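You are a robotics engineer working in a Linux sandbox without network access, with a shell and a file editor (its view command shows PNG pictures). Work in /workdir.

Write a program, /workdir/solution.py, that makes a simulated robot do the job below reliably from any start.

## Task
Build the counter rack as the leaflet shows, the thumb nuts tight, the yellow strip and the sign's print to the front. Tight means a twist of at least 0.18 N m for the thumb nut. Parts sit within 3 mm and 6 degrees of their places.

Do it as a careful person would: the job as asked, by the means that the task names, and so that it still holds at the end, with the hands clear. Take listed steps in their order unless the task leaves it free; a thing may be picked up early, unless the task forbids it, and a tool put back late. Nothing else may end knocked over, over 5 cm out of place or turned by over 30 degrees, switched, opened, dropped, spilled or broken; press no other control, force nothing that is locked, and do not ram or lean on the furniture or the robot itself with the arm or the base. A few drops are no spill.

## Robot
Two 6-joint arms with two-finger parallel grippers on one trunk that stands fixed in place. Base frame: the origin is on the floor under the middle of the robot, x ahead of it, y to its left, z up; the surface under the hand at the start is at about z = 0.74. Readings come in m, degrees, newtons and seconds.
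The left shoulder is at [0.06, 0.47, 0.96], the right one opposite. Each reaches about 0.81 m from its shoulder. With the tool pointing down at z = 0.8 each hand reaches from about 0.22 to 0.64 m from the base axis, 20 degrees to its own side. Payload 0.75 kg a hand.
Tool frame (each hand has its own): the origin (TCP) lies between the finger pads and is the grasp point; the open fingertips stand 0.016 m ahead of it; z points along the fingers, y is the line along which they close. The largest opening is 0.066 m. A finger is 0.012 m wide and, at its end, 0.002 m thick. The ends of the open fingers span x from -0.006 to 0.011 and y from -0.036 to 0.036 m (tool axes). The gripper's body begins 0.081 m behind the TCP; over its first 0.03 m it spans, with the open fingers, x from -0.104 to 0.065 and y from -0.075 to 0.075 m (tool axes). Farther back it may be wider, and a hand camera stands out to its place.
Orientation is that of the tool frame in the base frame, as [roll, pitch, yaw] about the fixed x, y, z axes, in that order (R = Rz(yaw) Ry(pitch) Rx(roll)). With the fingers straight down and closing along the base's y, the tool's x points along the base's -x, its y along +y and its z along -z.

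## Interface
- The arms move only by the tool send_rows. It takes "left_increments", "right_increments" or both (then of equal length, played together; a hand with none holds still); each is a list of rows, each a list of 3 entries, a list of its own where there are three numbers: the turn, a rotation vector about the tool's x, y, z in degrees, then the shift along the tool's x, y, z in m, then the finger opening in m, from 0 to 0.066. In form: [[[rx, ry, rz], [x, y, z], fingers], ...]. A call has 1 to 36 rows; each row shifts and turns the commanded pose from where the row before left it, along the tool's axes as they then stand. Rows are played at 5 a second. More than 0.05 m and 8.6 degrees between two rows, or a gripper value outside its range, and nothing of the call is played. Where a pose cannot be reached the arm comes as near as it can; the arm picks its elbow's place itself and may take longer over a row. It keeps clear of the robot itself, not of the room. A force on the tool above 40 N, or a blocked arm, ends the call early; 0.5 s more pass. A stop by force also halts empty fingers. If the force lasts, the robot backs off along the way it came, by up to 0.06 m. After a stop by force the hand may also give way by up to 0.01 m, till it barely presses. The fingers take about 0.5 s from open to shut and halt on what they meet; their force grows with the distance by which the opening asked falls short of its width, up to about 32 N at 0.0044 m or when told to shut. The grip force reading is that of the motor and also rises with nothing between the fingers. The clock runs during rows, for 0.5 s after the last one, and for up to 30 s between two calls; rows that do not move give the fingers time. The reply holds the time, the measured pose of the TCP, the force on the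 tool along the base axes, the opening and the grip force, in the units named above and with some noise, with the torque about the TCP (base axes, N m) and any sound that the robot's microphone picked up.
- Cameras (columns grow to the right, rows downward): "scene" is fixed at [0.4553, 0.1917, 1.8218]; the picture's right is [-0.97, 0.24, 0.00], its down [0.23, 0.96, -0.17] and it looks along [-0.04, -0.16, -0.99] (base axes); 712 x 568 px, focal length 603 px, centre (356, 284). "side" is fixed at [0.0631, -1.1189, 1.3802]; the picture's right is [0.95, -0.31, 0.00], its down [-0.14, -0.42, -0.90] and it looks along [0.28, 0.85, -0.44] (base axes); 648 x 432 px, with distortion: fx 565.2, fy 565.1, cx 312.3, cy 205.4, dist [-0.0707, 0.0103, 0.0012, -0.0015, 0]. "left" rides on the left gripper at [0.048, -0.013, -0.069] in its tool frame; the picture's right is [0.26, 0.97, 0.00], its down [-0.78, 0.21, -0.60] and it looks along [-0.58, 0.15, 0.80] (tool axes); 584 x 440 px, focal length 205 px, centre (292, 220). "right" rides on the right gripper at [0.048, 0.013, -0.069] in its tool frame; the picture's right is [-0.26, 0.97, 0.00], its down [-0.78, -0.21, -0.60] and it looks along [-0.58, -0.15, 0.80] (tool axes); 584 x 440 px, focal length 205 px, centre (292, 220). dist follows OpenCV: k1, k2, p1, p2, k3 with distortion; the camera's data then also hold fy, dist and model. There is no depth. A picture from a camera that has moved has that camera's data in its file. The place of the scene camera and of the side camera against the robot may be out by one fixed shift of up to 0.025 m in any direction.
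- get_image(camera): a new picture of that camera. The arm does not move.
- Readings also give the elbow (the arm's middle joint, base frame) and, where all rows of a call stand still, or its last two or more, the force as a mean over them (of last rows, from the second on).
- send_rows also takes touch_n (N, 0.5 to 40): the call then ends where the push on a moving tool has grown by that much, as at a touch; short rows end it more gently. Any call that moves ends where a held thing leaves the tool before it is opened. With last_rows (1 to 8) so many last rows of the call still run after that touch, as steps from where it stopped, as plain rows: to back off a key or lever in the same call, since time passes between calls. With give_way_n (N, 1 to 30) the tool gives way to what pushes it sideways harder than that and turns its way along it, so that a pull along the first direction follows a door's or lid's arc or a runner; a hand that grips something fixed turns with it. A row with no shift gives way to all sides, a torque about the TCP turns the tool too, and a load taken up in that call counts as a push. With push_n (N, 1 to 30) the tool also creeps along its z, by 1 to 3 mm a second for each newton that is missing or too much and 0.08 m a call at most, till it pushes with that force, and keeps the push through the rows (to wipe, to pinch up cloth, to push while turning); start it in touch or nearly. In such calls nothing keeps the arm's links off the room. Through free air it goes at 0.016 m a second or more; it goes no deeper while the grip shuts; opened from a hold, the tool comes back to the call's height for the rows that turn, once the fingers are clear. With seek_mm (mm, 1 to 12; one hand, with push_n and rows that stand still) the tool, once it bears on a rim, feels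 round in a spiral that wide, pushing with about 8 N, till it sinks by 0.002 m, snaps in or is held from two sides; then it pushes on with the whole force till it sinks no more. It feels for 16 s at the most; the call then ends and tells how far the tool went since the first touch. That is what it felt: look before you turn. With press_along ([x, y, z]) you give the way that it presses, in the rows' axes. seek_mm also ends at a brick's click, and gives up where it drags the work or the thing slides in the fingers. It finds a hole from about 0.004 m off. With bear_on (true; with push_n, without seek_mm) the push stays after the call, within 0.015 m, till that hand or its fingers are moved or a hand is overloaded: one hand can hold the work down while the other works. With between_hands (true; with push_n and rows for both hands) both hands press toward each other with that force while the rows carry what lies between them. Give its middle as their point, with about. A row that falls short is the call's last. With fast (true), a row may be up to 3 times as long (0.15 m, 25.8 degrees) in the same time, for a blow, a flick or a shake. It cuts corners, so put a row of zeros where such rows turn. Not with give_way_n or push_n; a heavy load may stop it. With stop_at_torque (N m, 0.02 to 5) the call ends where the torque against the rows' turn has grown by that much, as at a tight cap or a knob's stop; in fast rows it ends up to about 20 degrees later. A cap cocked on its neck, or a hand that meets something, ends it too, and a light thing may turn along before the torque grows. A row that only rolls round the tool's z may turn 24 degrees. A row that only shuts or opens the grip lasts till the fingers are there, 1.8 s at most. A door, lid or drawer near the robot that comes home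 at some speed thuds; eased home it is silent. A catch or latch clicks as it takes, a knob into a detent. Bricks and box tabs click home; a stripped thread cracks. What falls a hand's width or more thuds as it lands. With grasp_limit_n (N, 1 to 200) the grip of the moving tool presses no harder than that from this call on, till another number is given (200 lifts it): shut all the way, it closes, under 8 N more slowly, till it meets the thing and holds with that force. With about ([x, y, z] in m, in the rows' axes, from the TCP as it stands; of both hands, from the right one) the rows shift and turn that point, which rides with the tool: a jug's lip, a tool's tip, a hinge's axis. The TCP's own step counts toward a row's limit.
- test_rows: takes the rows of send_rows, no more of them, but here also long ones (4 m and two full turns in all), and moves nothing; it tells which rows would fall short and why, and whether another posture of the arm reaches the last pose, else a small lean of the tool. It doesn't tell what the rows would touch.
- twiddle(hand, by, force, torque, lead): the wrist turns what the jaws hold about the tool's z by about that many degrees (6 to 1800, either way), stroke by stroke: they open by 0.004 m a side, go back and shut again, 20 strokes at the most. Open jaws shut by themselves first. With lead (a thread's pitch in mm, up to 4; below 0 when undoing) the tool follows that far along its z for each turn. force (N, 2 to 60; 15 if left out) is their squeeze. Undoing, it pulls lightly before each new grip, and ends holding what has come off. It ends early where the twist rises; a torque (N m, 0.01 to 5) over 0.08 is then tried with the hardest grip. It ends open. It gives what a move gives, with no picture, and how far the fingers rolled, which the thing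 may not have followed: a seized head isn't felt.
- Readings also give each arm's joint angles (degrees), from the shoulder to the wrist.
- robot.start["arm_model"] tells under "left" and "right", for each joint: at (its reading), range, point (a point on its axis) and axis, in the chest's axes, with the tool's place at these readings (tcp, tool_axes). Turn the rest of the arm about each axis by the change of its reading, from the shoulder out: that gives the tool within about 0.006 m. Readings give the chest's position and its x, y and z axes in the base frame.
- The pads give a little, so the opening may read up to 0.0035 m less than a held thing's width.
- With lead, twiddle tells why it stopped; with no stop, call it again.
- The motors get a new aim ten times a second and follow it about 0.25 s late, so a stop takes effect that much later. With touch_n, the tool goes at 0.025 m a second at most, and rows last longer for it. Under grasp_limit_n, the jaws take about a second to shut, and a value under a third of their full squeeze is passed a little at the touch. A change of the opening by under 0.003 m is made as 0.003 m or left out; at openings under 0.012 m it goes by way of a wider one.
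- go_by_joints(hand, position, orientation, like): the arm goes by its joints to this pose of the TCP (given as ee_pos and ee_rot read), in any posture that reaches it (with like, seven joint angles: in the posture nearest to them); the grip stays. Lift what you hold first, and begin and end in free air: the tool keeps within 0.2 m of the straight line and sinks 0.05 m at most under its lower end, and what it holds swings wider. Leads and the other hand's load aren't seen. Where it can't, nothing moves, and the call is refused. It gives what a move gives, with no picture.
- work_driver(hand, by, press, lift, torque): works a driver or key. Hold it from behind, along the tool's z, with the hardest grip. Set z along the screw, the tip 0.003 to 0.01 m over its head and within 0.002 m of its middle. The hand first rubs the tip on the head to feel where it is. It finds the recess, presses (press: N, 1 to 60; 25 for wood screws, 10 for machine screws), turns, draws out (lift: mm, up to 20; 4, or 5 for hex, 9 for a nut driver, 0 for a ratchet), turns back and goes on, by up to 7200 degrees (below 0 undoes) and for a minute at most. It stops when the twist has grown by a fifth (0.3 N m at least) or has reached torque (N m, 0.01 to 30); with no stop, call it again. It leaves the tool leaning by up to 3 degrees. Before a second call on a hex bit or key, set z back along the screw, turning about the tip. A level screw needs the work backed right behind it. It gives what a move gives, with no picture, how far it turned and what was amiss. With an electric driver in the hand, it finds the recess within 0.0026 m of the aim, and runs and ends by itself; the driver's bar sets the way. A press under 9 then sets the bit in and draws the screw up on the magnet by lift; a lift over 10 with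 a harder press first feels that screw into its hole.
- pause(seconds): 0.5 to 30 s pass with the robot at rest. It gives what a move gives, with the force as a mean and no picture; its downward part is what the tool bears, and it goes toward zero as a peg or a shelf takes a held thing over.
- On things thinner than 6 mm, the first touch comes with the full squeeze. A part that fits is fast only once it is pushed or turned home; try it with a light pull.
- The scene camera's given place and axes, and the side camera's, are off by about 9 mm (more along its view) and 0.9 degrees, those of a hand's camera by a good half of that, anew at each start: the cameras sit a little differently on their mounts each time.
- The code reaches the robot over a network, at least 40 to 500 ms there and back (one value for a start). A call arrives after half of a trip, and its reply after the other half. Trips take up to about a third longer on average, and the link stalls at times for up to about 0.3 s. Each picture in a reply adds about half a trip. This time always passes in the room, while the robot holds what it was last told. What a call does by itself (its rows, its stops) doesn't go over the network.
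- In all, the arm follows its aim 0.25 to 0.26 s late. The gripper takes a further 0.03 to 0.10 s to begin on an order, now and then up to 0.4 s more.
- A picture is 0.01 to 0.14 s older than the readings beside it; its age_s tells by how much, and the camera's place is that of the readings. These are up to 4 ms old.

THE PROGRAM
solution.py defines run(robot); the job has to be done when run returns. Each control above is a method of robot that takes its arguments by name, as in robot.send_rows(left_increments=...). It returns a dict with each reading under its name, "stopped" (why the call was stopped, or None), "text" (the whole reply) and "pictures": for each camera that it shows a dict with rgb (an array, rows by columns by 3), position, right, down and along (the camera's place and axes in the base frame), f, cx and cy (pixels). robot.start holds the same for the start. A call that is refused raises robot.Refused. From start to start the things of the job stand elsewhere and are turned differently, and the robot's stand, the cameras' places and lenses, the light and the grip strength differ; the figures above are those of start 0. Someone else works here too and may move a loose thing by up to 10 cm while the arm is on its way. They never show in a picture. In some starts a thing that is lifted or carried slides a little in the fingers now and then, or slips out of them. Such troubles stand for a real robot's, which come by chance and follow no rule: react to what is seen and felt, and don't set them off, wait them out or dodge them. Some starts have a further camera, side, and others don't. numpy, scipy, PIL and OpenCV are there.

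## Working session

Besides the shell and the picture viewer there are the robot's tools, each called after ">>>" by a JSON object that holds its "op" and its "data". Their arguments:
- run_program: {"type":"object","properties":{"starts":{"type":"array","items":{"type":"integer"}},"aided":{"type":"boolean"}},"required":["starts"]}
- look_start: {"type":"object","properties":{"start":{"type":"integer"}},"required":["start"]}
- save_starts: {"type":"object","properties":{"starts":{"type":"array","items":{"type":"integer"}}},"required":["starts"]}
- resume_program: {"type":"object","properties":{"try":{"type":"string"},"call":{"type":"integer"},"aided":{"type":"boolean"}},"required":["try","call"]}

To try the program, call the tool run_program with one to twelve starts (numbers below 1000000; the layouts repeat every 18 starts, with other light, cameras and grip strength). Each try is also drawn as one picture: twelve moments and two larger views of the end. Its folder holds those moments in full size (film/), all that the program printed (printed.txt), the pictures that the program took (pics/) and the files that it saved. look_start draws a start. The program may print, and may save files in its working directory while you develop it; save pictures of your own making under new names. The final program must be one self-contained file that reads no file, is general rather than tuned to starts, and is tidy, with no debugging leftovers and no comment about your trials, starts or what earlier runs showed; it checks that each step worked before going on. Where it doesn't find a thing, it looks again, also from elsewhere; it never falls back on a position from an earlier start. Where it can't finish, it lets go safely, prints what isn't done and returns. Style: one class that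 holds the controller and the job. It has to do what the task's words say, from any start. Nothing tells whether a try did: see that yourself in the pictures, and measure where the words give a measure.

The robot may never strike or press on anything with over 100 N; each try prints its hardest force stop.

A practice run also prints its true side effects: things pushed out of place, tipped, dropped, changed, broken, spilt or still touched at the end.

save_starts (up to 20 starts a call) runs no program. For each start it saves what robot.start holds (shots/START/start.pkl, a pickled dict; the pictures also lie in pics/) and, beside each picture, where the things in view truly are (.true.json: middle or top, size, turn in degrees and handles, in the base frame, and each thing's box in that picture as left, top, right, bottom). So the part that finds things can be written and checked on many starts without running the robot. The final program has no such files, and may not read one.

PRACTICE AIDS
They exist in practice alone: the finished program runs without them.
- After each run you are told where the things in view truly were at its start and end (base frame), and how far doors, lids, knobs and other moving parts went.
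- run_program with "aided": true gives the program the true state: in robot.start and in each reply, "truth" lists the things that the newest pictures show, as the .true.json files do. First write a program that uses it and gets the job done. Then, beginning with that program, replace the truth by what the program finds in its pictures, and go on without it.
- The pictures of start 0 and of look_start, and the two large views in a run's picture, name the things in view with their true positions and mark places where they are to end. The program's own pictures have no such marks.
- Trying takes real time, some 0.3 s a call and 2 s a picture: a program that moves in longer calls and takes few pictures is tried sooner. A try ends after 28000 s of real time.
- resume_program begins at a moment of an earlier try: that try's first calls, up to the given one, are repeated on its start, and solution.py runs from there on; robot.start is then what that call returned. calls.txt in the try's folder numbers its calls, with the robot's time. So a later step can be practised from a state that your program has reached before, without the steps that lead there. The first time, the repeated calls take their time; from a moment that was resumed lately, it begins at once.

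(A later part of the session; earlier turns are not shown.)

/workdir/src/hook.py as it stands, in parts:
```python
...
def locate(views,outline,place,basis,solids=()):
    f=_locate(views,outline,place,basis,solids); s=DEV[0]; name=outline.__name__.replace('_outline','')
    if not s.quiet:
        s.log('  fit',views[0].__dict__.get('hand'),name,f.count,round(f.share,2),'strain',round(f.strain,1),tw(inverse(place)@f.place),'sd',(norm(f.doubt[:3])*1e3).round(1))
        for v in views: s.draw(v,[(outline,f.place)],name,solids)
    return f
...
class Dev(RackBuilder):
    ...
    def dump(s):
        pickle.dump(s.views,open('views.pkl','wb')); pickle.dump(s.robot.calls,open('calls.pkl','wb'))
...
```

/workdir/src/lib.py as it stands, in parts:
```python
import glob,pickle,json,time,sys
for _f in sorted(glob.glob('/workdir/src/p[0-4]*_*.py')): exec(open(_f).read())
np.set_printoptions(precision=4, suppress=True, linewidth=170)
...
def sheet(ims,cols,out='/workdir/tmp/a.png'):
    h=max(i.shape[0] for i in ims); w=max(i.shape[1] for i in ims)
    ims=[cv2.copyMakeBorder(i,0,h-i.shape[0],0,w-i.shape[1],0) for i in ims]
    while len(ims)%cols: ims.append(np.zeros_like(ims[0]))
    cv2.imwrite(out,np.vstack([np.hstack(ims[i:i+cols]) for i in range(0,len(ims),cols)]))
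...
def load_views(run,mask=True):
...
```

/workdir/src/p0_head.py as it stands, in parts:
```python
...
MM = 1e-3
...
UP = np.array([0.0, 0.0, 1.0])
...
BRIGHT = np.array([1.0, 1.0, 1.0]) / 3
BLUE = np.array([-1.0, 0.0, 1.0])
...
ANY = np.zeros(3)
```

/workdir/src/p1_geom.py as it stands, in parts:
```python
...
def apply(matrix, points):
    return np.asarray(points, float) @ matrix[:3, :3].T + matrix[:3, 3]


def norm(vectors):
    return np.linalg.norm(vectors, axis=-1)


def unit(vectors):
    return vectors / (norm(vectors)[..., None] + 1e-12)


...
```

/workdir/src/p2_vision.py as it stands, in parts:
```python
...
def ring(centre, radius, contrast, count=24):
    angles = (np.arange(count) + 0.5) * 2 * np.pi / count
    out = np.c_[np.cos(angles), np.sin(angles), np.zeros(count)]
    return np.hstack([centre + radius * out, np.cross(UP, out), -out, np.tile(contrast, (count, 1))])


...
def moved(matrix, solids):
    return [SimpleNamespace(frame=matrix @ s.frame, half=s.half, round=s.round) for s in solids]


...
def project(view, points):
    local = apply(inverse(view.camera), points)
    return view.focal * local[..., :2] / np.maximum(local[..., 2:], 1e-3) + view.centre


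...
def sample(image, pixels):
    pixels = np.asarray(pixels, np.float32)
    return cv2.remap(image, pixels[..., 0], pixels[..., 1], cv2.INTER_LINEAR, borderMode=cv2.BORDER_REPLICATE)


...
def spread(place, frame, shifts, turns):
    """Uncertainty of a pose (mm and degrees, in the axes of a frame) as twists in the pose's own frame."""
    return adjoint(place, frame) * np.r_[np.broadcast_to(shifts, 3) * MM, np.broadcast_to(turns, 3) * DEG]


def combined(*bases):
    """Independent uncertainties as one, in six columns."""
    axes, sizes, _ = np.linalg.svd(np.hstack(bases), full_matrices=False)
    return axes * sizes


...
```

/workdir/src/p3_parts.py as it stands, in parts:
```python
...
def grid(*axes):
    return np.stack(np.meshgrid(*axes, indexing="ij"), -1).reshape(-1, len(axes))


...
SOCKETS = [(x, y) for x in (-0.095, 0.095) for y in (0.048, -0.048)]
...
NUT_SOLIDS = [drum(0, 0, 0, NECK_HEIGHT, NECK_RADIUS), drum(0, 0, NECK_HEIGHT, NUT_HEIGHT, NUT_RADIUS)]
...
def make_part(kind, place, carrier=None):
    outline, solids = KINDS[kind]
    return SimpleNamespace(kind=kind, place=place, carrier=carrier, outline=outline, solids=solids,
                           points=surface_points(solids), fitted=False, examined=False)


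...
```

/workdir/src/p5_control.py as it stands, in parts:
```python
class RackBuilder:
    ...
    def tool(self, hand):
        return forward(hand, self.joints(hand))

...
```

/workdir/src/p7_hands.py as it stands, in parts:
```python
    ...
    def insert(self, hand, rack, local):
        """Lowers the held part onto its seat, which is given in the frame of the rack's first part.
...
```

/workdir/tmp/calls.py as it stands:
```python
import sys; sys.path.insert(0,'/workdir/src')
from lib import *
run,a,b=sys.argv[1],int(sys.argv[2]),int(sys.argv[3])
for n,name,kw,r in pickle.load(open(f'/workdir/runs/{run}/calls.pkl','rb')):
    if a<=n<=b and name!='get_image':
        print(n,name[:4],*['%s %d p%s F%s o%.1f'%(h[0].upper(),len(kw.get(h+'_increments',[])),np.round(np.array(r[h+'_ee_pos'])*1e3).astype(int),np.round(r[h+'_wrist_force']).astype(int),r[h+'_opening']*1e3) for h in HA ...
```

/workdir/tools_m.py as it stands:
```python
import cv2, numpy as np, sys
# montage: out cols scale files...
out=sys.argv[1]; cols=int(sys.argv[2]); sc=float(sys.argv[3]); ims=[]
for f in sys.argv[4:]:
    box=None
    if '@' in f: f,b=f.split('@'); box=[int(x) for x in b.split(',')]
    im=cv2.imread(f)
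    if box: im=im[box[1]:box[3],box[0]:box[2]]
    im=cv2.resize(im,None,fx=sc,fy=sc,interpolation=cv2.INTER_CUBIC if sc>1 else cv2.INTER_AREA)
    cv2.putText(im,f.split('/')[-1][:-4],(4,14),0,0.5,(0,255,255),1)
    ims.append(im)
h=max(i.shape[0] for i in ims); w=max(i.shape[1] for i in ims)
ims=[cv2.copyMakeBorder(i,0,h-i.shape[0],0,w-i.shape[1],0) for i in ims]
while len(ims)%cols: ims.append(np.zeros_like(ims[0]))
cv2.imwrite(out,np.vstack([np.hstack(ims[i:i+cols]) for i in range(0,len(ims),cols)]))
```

```bash
cd /workdir/runs; for n in 20 33 31; do echo == $n; sed -n '/===== the base/,/===== the guard/p' 029_start$n/log.txt | grep -E "PINS|SLID|STOP|FAULT|EXTRA" | cut -c1-200; done; cd ../tmp; python3 calls.py 029_start33 68 78; python3 calls.py 029_start20 68 80
```

```text
== 20
[62] PINS 25 41 [((0.095, -0.048), 0, 0.6), ((-0.095, 0.048), 24, 0.17)]
[75] STOP send_rows stopped in row 4 (left hand): the force on the tool passed its limit at 40 N (the readings are from after the stop); the commanded pose is now the mea
[75] FAULT stopped in row 4 (left hand): the force on the tool passed its limit at 40 N (the readings are from after the stop); the commanded pose is now the measured one ['place_base', 'slide_base', 
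[88] PINS 24 40 [((0.095, 0.048), 24, 0.17), ((-0.095, -0.048), 12, 0.39)]
[109] SLID [-2, -10, 1, -3] 39 True [0.402 0.017] -11
[112] PINS 19 19 [((-0.095, 0.048), 0, 0.6), ((0.095, -0.048), 12, 0.39)]
[134] SLID [0, -1, 0, 0] 18 True [0.412 0.005] -90
== 33
[62] PINS 9 9 [((-0.095, 0.048), 0, 0.6), ((0.095, -0.048), 0, 0.6)]
[76] STOP send_rows stopped in row 3 (left hand): the force on the tool passed its limit at 40 N (the readings are from after the stop); the commanded pose is now the mea
[76] FAULT stopped in row 3 (left hand): the force on the tool passed its limit at 40 N (the readings are from after the stop); the commanded pose is now the measured one ['place_base', 'slide_base', 
== 31
[86] PINS 14 14 [((-0.095, 0.048), 12, 0.39), ((0.095, -0.048), 24, 0.17)]
[88] FAULT the base isn't where it was ['place_base', 'slide_base', 'slide_base']
[99] PINS 19 19 [((-0.095, -0.048), 0, 0.6), ((0.095, -0.048), 48, -0.62)]
[123] SLID [-2, 3, 0, 1] 18 True [0.398 0.054] -90
68 send L 6 p[509 150 777] F[0 0 4] o44.0 
69 send R 17 p[407 -35 832] F[-1 -1  2] o44.0 
71 send R 6 p[408 -38 796] F[1 1 3] o44.0 
72 send R 6 p[408 -40 772] F[2 4 3] o44.0 
73 send L 2 p[507 149 775] F[-10   8   3] o27.5 R 2 p[408 -39 772] F[6 9 6] o28.6 
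74 send L 13 p[459 110 775] F[ 20 -20 -14] o27.5 R 13 p[346 -71 778] F[ 10  14 -15] o28.6 
75 send L 3 p[459 110 776] F[  8 -11 -18] o27.5 R 3 p[347 -70 780] F[  7  12 -19] o28.6 
76 send L 3 p[460 110 777] F[ 1 -1 -4] o27.5 R 3 p[347 -71 781] F[ 2  3 -3] o28.6 stopped in row 3 (left hand): the force on the tool passed its limit at 40 N (the readings are from 
77 send L 3 p[459 110 776] F[ 0 -2 -4] o27.5 
78 send L 2 p[459 110 775] F[ 5 -4  0] o39.4 
68 send R 28 p[422 -63 837] F[2 2 4] o44.1 
70 send R 6 p[418 -62 795] F[2 4 3] o44.1 
71 send R 10 p[418 -60 800] F[2 2 3] o44.1 
72 send R 10 p[419 -60 800] F[3 3 4] o44.1 
73 send R 6 p[418 -61 776] F[1 1 4] o44.1 
74 send L 2 p[518 115 771] F[-14  11   5] o28.3 R 2 p[419 -60 776] F[5 7 6] o28.3 
75 send L 31 p[509 114 772] F[-21  16   0] o28.1 R 31 p[408 -60 778] F[-12 -18   0] o27.9 stopped in row 4 (left hand): the force on the tool passed its limit at 40 N (the readings are from 
76 send L 3 p[509 114 771] F[-7  6  1] o28.1 
77 send L 2 p[509 113 772] F[-7  5  0] o40.3 
78 send L 7 p[511 113 820] F[-4  2 -6] o40.3 
79 send R 3 p[408 -61 777] F[-15 -18   0] o27.9 
80 send R 2 p[412 -62 777] F[-5 -8  2] o40.1 
```

```bash
cd /workdir/runs; F=""; for n in 30 31; do F="$F $(ls 029_start$n/s*.jpg)"; done; echo $F | wc -w; python3 ../tools_m.py ../tmp/a.png 9 0.7 $F
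```

```text
45
```

View /workdir/tmp/a.png

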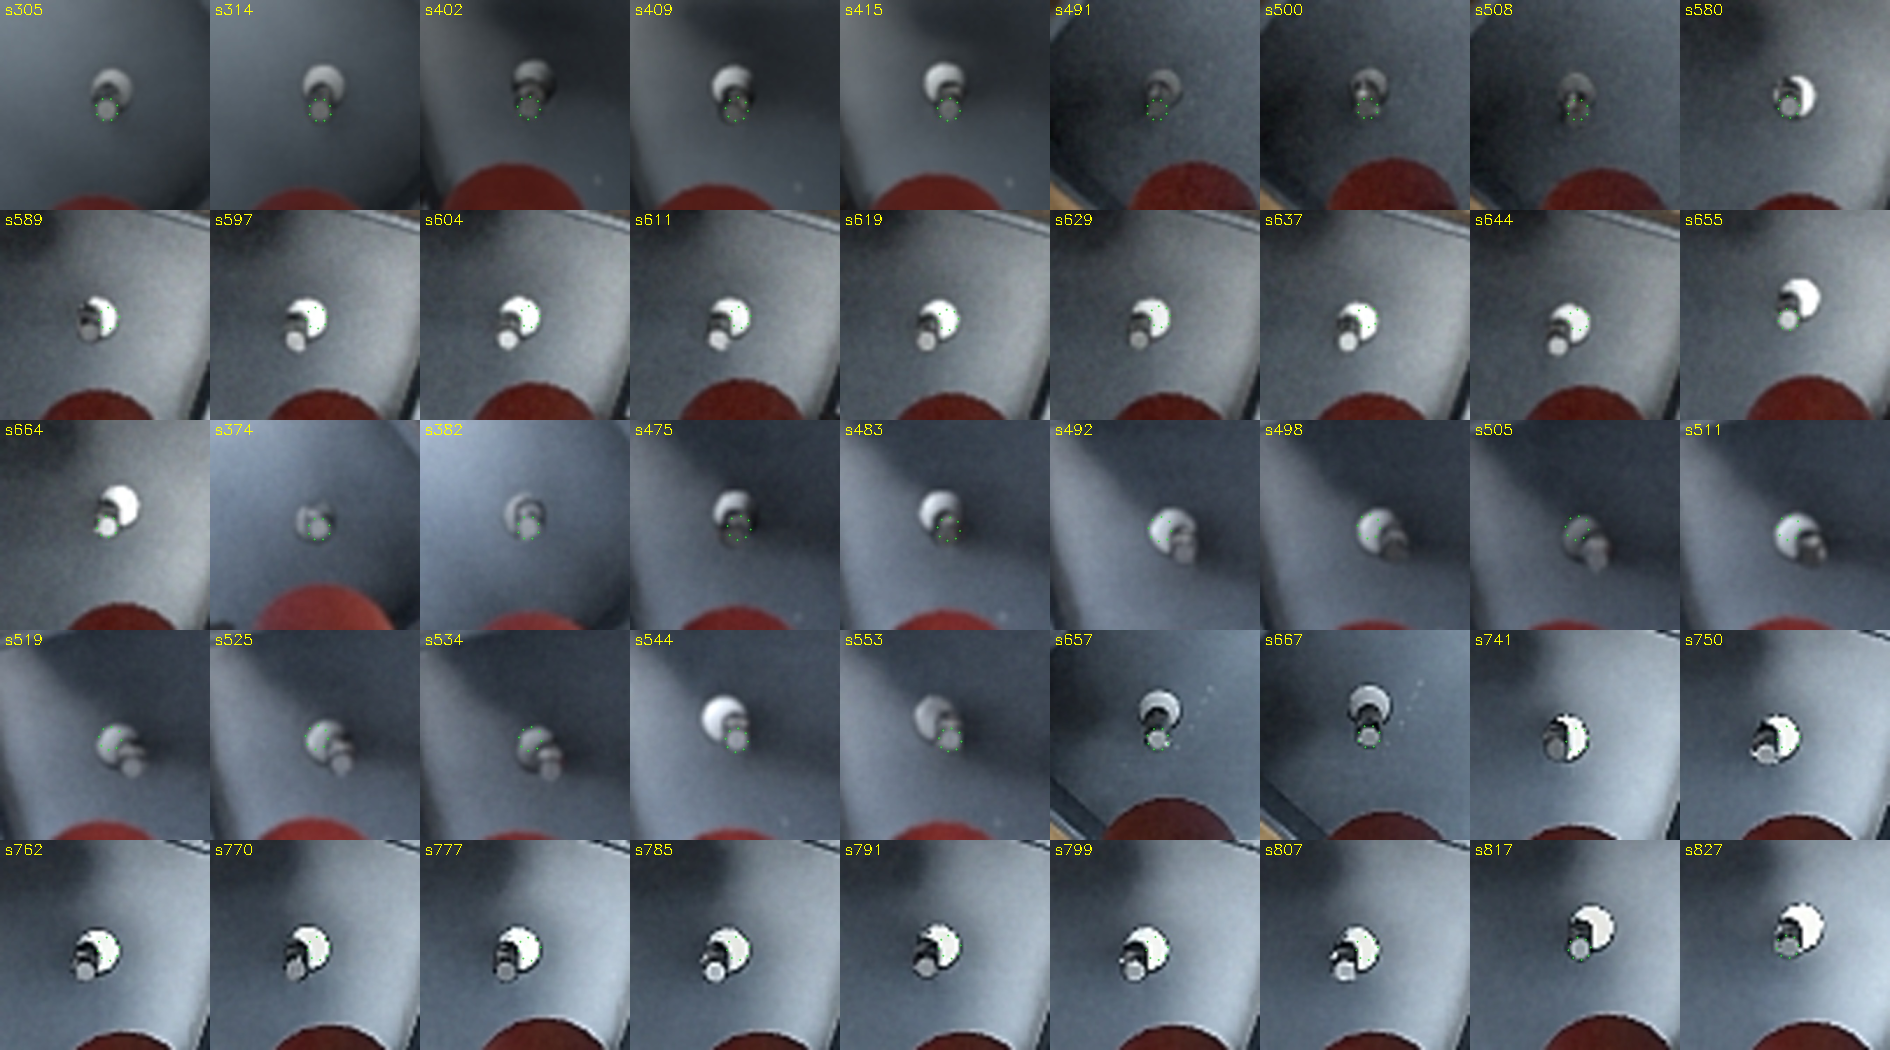

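```bash
cd /workdir/tmp; cat > t32.py <<'EOF'
import sys; sys.path.insert(0,'/workdir/src')
from lib import *
import re
D=[]
for run in ['029_start%d'%n for n in (21,23,30,31,33)]:
    V={v.n:v for v in load_views(run)}
    for f in sorted(glob.glob(f'/workdir/runs/{run}/s[0-9]*.jpg')):
        n=int(re.findall(r's(\d+)\.jpg',f)[0]); v=V[n]; P=[make_part(k,p) for k,p in v.parts]; pan=[p for p in P if p.kind=='pan'][0]
        nutp=v.tool@v.hold[v.hand][1]; so=moved(nutp,NUT_SOLIDS)
        b=combined(spread(pan.place,pan.place,(4,4,1.5),(.2,.2,1)),spread(pan.place,v.camera,1.5,.3))
        F=locate([v],pan.outline,pan.place,b,so)
        top=min((apply(F.place,(*s,.013)) for s in SOCKETS),key=lambda t:norm(t-nutp[:3,3]))
        v.slopes={}; D.append((run,n,v,top,F.share))
pickle.dump(D,open('studs.pkl','wb')); print(len(D),np.round([d[4] for d in D],2).min())
EOF
python3 t32.py; cat > t33.py <<'EOF'
import sys; sys.path.insert(0,'/workdir/src')
from lib import *
exec(open('/workdir/tmp/fs.py').read())
D=pickle.load(open('studs.pkl','rb')); ims=[]; t=time.time(); O=[]
for run,n,v,top,sh in D[::int(sys.argv[1])]:
    p=find_stud(v,top); u=project(v,top).astype(int); O.append((p-top)[:2]*1e3)
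    im=v.rgb[u[1]-17:u[1]+13,u[0]-15:u[0]+15,::-1].astype(float); im=((im-im.min())/(np.ptp(im)))**.7*255
    im=cv2.resize(im.astype(np.uint8),None,fx=5,fy=5,interpolation=cv2.INTER_CUBIC)
    for c,r,col in((p,2.4,(0,255,0)),(DBG[0],HR*1e3,(0,0,255))):
      for q in project(v,ring(c,r*MM,ANY,8)[:,:3]): cv2.circle(im,tuple(((q-u+[15,17]+.5)*5).astype(int)),1,col,-1)
    cv2.putText(im,'%s %d'%(run[-2:],n),(2,12),0,.4,(0,255,255)); ims.append(im)
print((time.time()-t)/len(ims),np.sort(norm(np.array(O))).round(1)[::4]); sheet(ims,12)
EOF
cat > fs.py <<'EOF'
HR=4.8*MM; DBG=[None]
def find_stud(view, near):
    eye=view.camera[:3,3]; slant=(eye-near)[:2]/(eye-near)[2]
    light=(view.tone@(BRIGHT-BLUE)).astype(np.float32)
    steps=np.arange(-2.5,2.51,.1)*MM; circle=ring(np.zeros(3),MM,ANY,24)[:,:3]
    holes=near-0.01*UP+grid(steps,steps,[0])
    inner,outer=(sample(light,project(view,holes[:,None]+r*circle)) for r in (HR/MM-.7,HR/MM+.7))
    hole=holes[np.argmax(np.tanh(np.abs(inner-outer)/.15).mean(1)-(norm((holes-near)[:,:2])/.008)**2)]
    DBG[0]=hole
    steps=np.arange(-8,8.01,.4)*MM; cells=grid(steps,steps); cells=cells[norm(cells)<8*MM]+.005*slant; mid=hole+.01*UP
    val=sample(light,project(view,(mid+np.c_[cells,0*cells[:,0]])[None]))[0]
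    steps=np.arange(-3,3.01,.15)*MM; C=grid(steps,steps); C=C[norm(C)<3*MM]
    rel=cells-C[:,None]; ax=.012*slant; d=norm(rel-np.clip(rel@ax/(ax@ax),0,1)[...,None]*ax)
    soft=lambda x:np.clip(.5+x/(1.2*MM),0,1)
    stud=soft(2.95*MM-d); top=soft(2.3*MM-norm(rel)); sh=soft(HR*.94-norm(cells-.0095*slant))*(1-stud); fl=1-stud-sh
    A=np.stack([top,stud-top,sh,fl,fl*cells[:,0]*100,fl*cells[:,1]*100],-1).astype(np.float32)
    At=A.transpose(0,2,1); x=np.linalg.solve(At@A+1e-3*np.eye(6),(At@val)[...,None]); r=np.abs((A@x)[...,0]-val).mean(1)
    return mid+np.r_[C[np.argmin(r)],0]
EOF
python3 t33.py 1
```

```text
73 0.46
0.1788079607976626 [0.7 1.2 1.4 1.6 1.9 2.1 2.2 2.3 2.4 2.5 2.5 2.6 2.6 2.7 2.8 2.9 3.  3.1 3.3]
```

View /workdir/tmp/a.png

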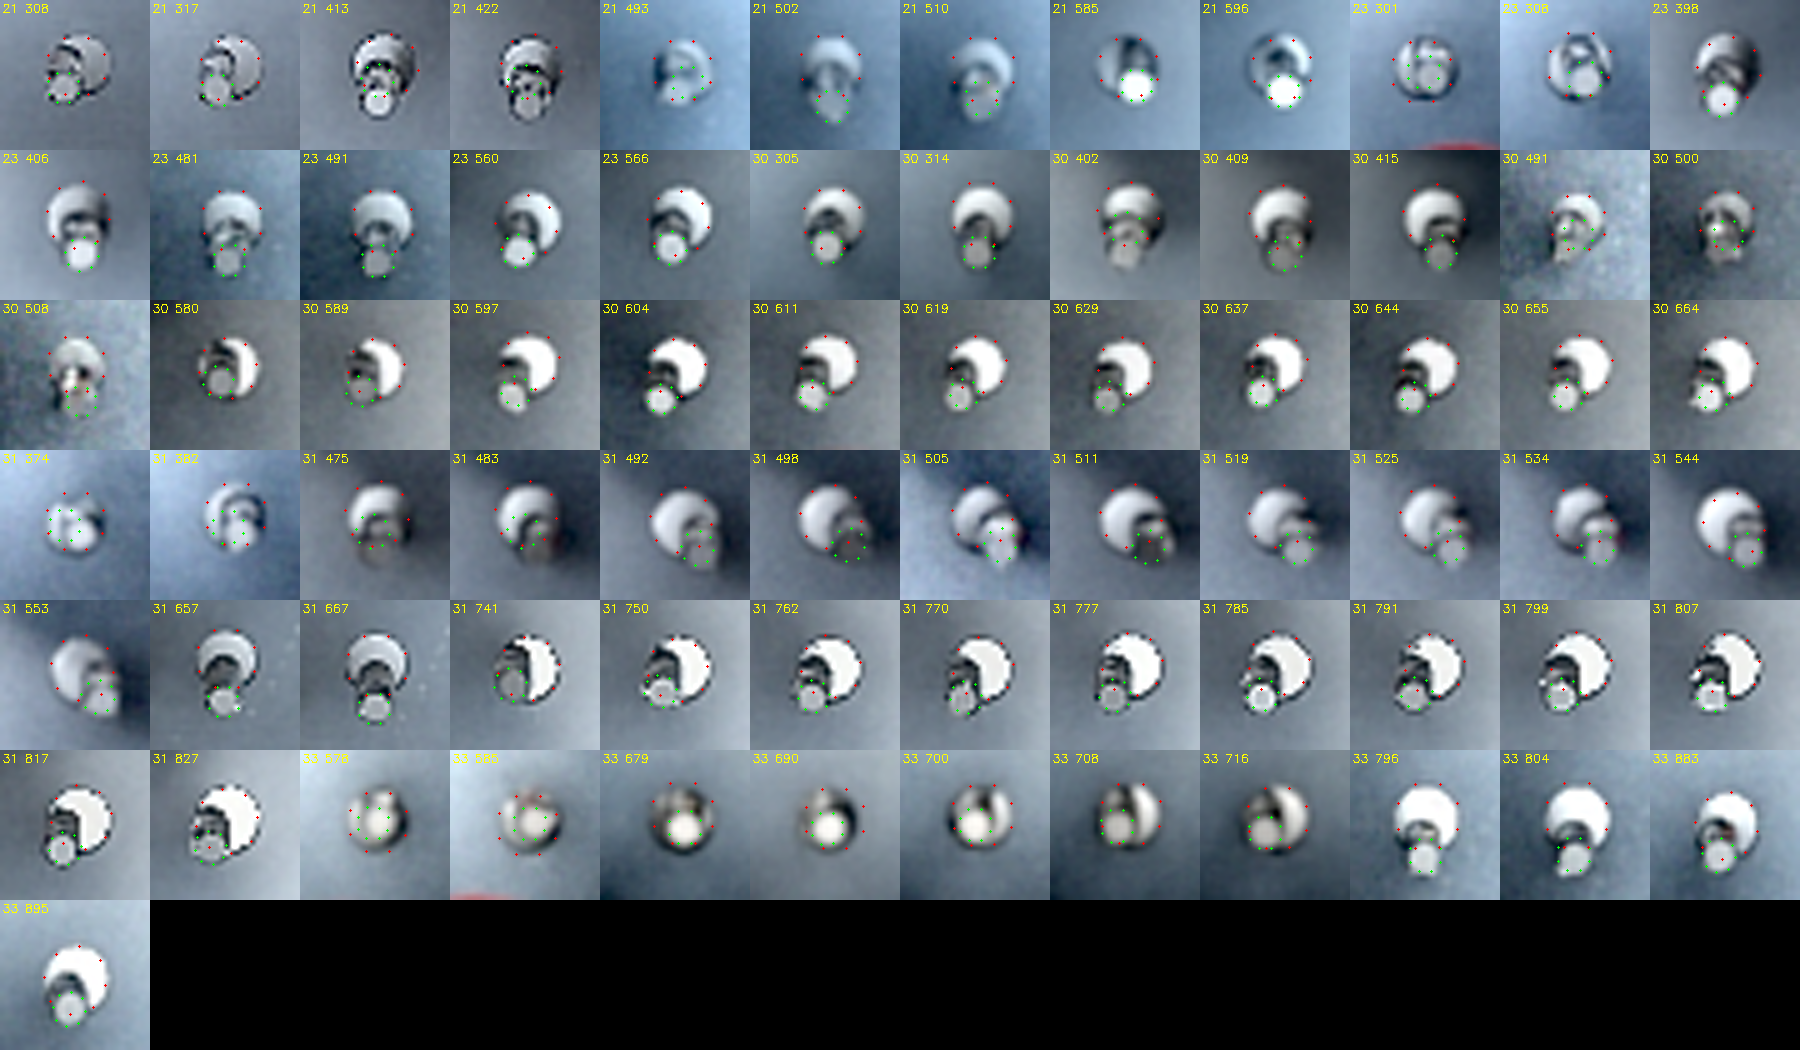

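```bash
cd /workdir/tmp; cat > fs.py <<'EOF'
HR=4.9*MM; DBG=[None]
def find_stud(view, near):
    eye=view.camera[:3,3]; slant=np.r_[(eye-near)[:2]/(eye-near)[2],0]
    light=(view.tone@(BRIGHT-BLUE/2)).astype(np.float32)
    steps=np.arange(-3,3.01,.1)*MM; circle=ring(np.zeros(3),MM,ANY,24)[:,:3]
    off=grid(steps,steps,[0]); off=off[norm(off)<2.9*MM]
    def around(spots,r): return sample(light,project(view,spots[:,None]+r*circle))
    holes=near-0.01*UP+off
    hole=holes[np.argmax(np.tanh(np.abs(around(holes,4.2)-around(holes,5.6))/.15).mean(1)-(norm(off)/.008)**2)]
    DBG[0]=hole
    tops=hole+.01*UP+off
    core,inner,rim,out=(around(tops,r) for r in (.6,1.6,2.9,4.2))
    s1=np.tanh((inner-rim)/.15).mean(1)-3*np.hstack([core,inner]).std(1)
    feet=tops-0.013*UP; side=circle@unit(slant)>-.1*MM
    s2=np.tanh((around(feet,3.9)-around(feet,2.4))/.2)[:,side]
    w=(norm((feet[:,None]+3.9*circle[side]+.003*slant-hole)[...,:2])<4.5*MM)
    s2=(s2*w).sum(1)/side.sum()
    return tops[np.argmax(s1+float(sys.argv[2])*s2)]
EOF
python3 t33.py 1 0.6
```

```text
0.02845958161027464 [0.3 1.1 1.6 1.8 1.9 2.  2.1 2.2 2.3 2.3 2.6 2.6 2.8 2.9 3.  3.2 3.4 3.5 3.8]
```

View /workdir/tmp/a.png

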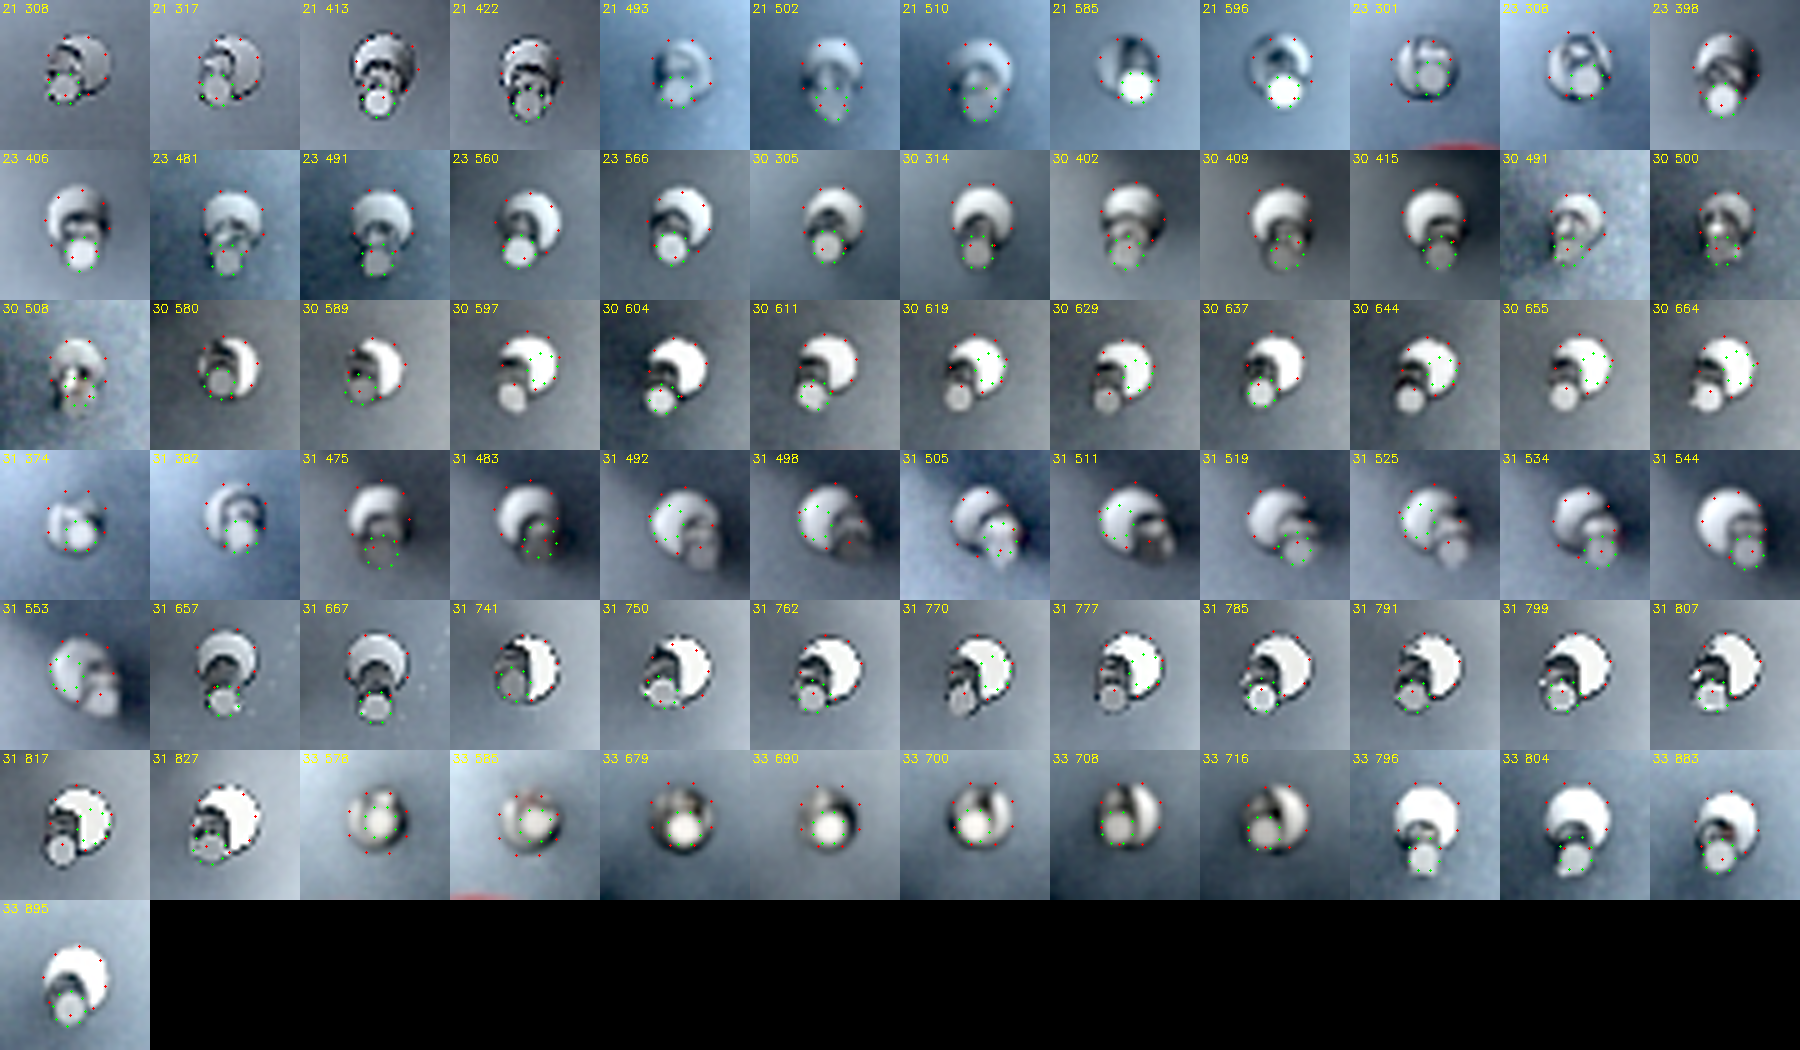

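```bash
cd /workdir/src; wc -l *.py; cat mk.sh; cat p0_head.py p1_geom.py
```

```text
     2 an1.py
    41 f1.py
    30 fake.py
   138 hook.py
    88 lib.py
    43 p0_head.py
   122 p1_geom.py
   246 p2_vision.py
   274 p3_parts.py
   164 p3b_survey.py
    65 p4_styles.py
   390 p5_control.py
   174 p6_survey.py
   239 p7_hands.py
   393 p8_job.py
     4 p9_tail.py
    34 x1.py
    29 x2.py
    34 x3.py
    29 x4.py
    31 x5.py
    26 x6.py
    22 x7.py
    20 x8.py
    16 x9.py
     1 xa.py
     3 xb.py
    25 xc.py
  2683 total
#!/bin/bash
# mk.sh experiment.py : builds a development solution.py
cd /workdir/src; cat p[0-8]*_*.py hook.py $1 > ../solution.py; python3 -m py_compile ../solution.py && echo built
"""Builds the counter rack: guard, posts, top pan, thumb nuts and sign, in the leaflet's order.

Poses are 4x4 matrices, lengths metres and angles radians. A part's own frame has x along its
length, y towards its rear and z up, with the origin in the middle of its underside.
"""
from functools import partial
from itertools import dropwhile, product, takewhile
from types import SimpleNamespace

import cv2
import numpy as np
from numpy.linalg import inv as inverse
from scipy.optimize import least_squares
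from scipy.spatial.transform import Rotation

MM = 1e-3
DEG = np.pi / 180
UP = np.array([0.0, 0.0, 1.0])
TABLE = 0.74

# The arms.
HANDS = ("left", "right")
OTHER = {"left": "right", "right": "left"}
SIDE = {"left": 1, "right": -1}
SHOULDER = {hand: np.array([0.06, 0.47 * SIDE[hand], 0.96]) for hand in HANDS}
UPPER_ARM = np.array([0.05955, 0.0, 0.3])
FOREARM = 0.3
HAND_LENGTH = 0.1997
REACH = 0.592
JOINT_LOW = np.array([-170, -100, 13, -168, 10, -168]) * DEG
JOINT_HIGH = np.array([170, 68, 165, 168, 120, 168]) * DEG
STIFFNESS = np.array([43.0, 106.0, 140.0, 10.0, 37.0, 10.0])
OPEN = 0.066
LENS = np.array([0.048, 0.0, -0.069])
PINCH = np.array([0.003, 0.0, 0.008])

# Colour contrasts, as weights on the logarithms of red, green and blue.
BRIGHT = np.array([1.0, 1.0, 1.0]) / 3
BLUE = np.array([-1.0, 0.0, 1.0])
RED = np.array([1.0, -1.0, 0.0])
YELLOW = np.array([0.0, 1.0, -1.0])
ANY = np.zeros(3)


def pose(position=(0, 0, 0), rotation=None):
    matrix = np.eye(4)
    matrix[:3, 3] = position
    if rotation is not None:
        matrix[:3, :3] = rotation
    return matrix


def shift(x=0.0, y=0.0, z=0.0):
    return pose((x, y, z))


def turn(axis, angle):
    """Rotation about the x (0), y (1) or z (2) axis."""
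    matrix = np.eye(4)
    i, j = (axis + 1) % 3, (axis + 2) % 3
    matrix[i, i] = matrix[j, j] = np.cos(angle)
    matrix[j, i], matrix[i, j] = np.sin(angle), -np.sin(angle)
    return matrix


def from_twist(twist):
    return pose(twist[:3], Rotation.from_rotvec(twist[3:]).as_matrix())


def to_twist(matrix):
    return np.r_[matrix[:3, 3], Rotation.from_matrix(matrix[:3, :3]).as_rotvec()]


def apply(matrix, points):
    return np.asarray(points, float) @ matrix[:3, :3].T + matrix[:3, 3]


def norm(vectors):
    return np.linalg.norm(vectors, axis=-1)


def unit(vectors):
    return vectors / (norm(vectors)[..., None] + 1e-12)


def wrap(angle, period=2 * np.pi):
    return (angle + period / 2) % period - period / 2


def heading(vector):
    return np.arctan2(vector[1], vector[0])


def angle_between(a, b):
    return np.arccos(np.clip(unit(a) @ unit(b), -1, 1))


def level(matrix, height=None):
    """The upright pose with the same place and heading."""
    x, y, z = matrix[:3, 3]
    return shift(x, y, z if height is None else height) @ turn(2, heading(matrix[:3, 0]))


def blend(a, b, share):
    return a @ from_twist(share * to_twist(inverse(a) @ b))


def forearm(hand, q):
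    """The frame at the elbow whose x axis runs to the wrist."""
    return pose(SHOULDER[hand]) @ turn(2, q[0]) @ turn(1, q[1]) @ pose(UPPER_ARM) @ turn(1, q[2] - np.pi / 2)


def forward(hand, q):
    """Tool pose for six joint angles."""
    wrist = turn(0, q[3]) @ turn(1, q[4]) @ turn(0, q[5]) @ turn(1, np.pi / 2)
    return forearm(hand, q) @ shift(FOREARM) @ wrist @ shift(z=HAND_LENGTH)


def to_wrist(hand, tool):
    """Vector from the shoulder to the wrist."""
    return tool[:3, 3] - HAND_LENGTH * tool[:3, 2] - SHOULDER[hand]


def backward(hand, tool):
    """Joint angles for a tool pose, with the elbow up and the wrist bent downwards."""
    wrist, upper = to_wrist(hand, tool), norm(UPPER_ARM)
    crank = np.arctan2(UPPER_ARM[0], UPPER_ARM[2])
    bend = np.arccos(np.clip((wrist @ wrist - upper ** 2 - FOREARM ** 2) / (2 * upper * FOREARM), -1, 1))
    waist, elbow = heading(wrist), bend + crank
    shoulder = (np.arctan2(norm(wrist[:2]), wrist[2]) - crank
                - np.arctan2(FOREARM * np.sin(bend), upper + FOREARM * np.cos(bend)))
    rest = inverse(turn(2, waist) @ turn(1, shoulder + elbow - np.pi / 2)) @ tool @ turn(1, -np.pi / 2)
    return np.array([waist, shoulder, elbow, np.arctan2(rest[1, 0], -rest[2, 0]),
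                     np.arccos(np.clip(rest[0, 0], -1, 1)), np.arctan2(rest[0, 1], rest[0, 2])])


def reachable(hand, tool, reach=REACH):
    q = backward(hand, tool)
    return norm(to_wrist(hand, tool)) <= reach and (q > JOINT_LOW).all() and (q < JOINT_HIGH).all()


def jacobian(hand, q, point):
    """Motion of a point that rides with the tool, and the tool's turning, per joint angle."""
    tool = forward(hand, q)
    columns = []
    for step in np.eye(6) * 1e-6:
        moved = forward(hand, q + step) @ inverse(tool)
        columns.append(np.r_[apply(moved, point) - point, to_twist(moved)[3:]] / 1e-6)
    return np.array(columns).T


def lag(q, way):
    """How far each joint's aim has to lead for the joint to move forwards (1) or backwards (-1)."""
    lean = q[1] / DEG
    ahead = np.array([0.16, -0.007 * lean, 0.25, 0.22, 0.3, 0.18])
    behind = np.array([-0.19, -1.85 - 0.027 * lean, -0.85, -0.12, -0.38, -0.18])
    return ((ahead + behind) / 2 + way * (ahead - behind) / 2) * DEG


def pointing(hand, position, yaw, tilt=0.0):
    """Tool pose with the fingers down, its x at this heading, then tilted away from the shoulder."""
    outward = heading(np.asarray(position) - SHOULDER[hand])
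    lean = turn(2, outward) @ turn(1, -tilt) @ turn(2, -outward)
    return pose(position) @ lean @ turn(2, yaw) @ turn(0, np.pi)
```

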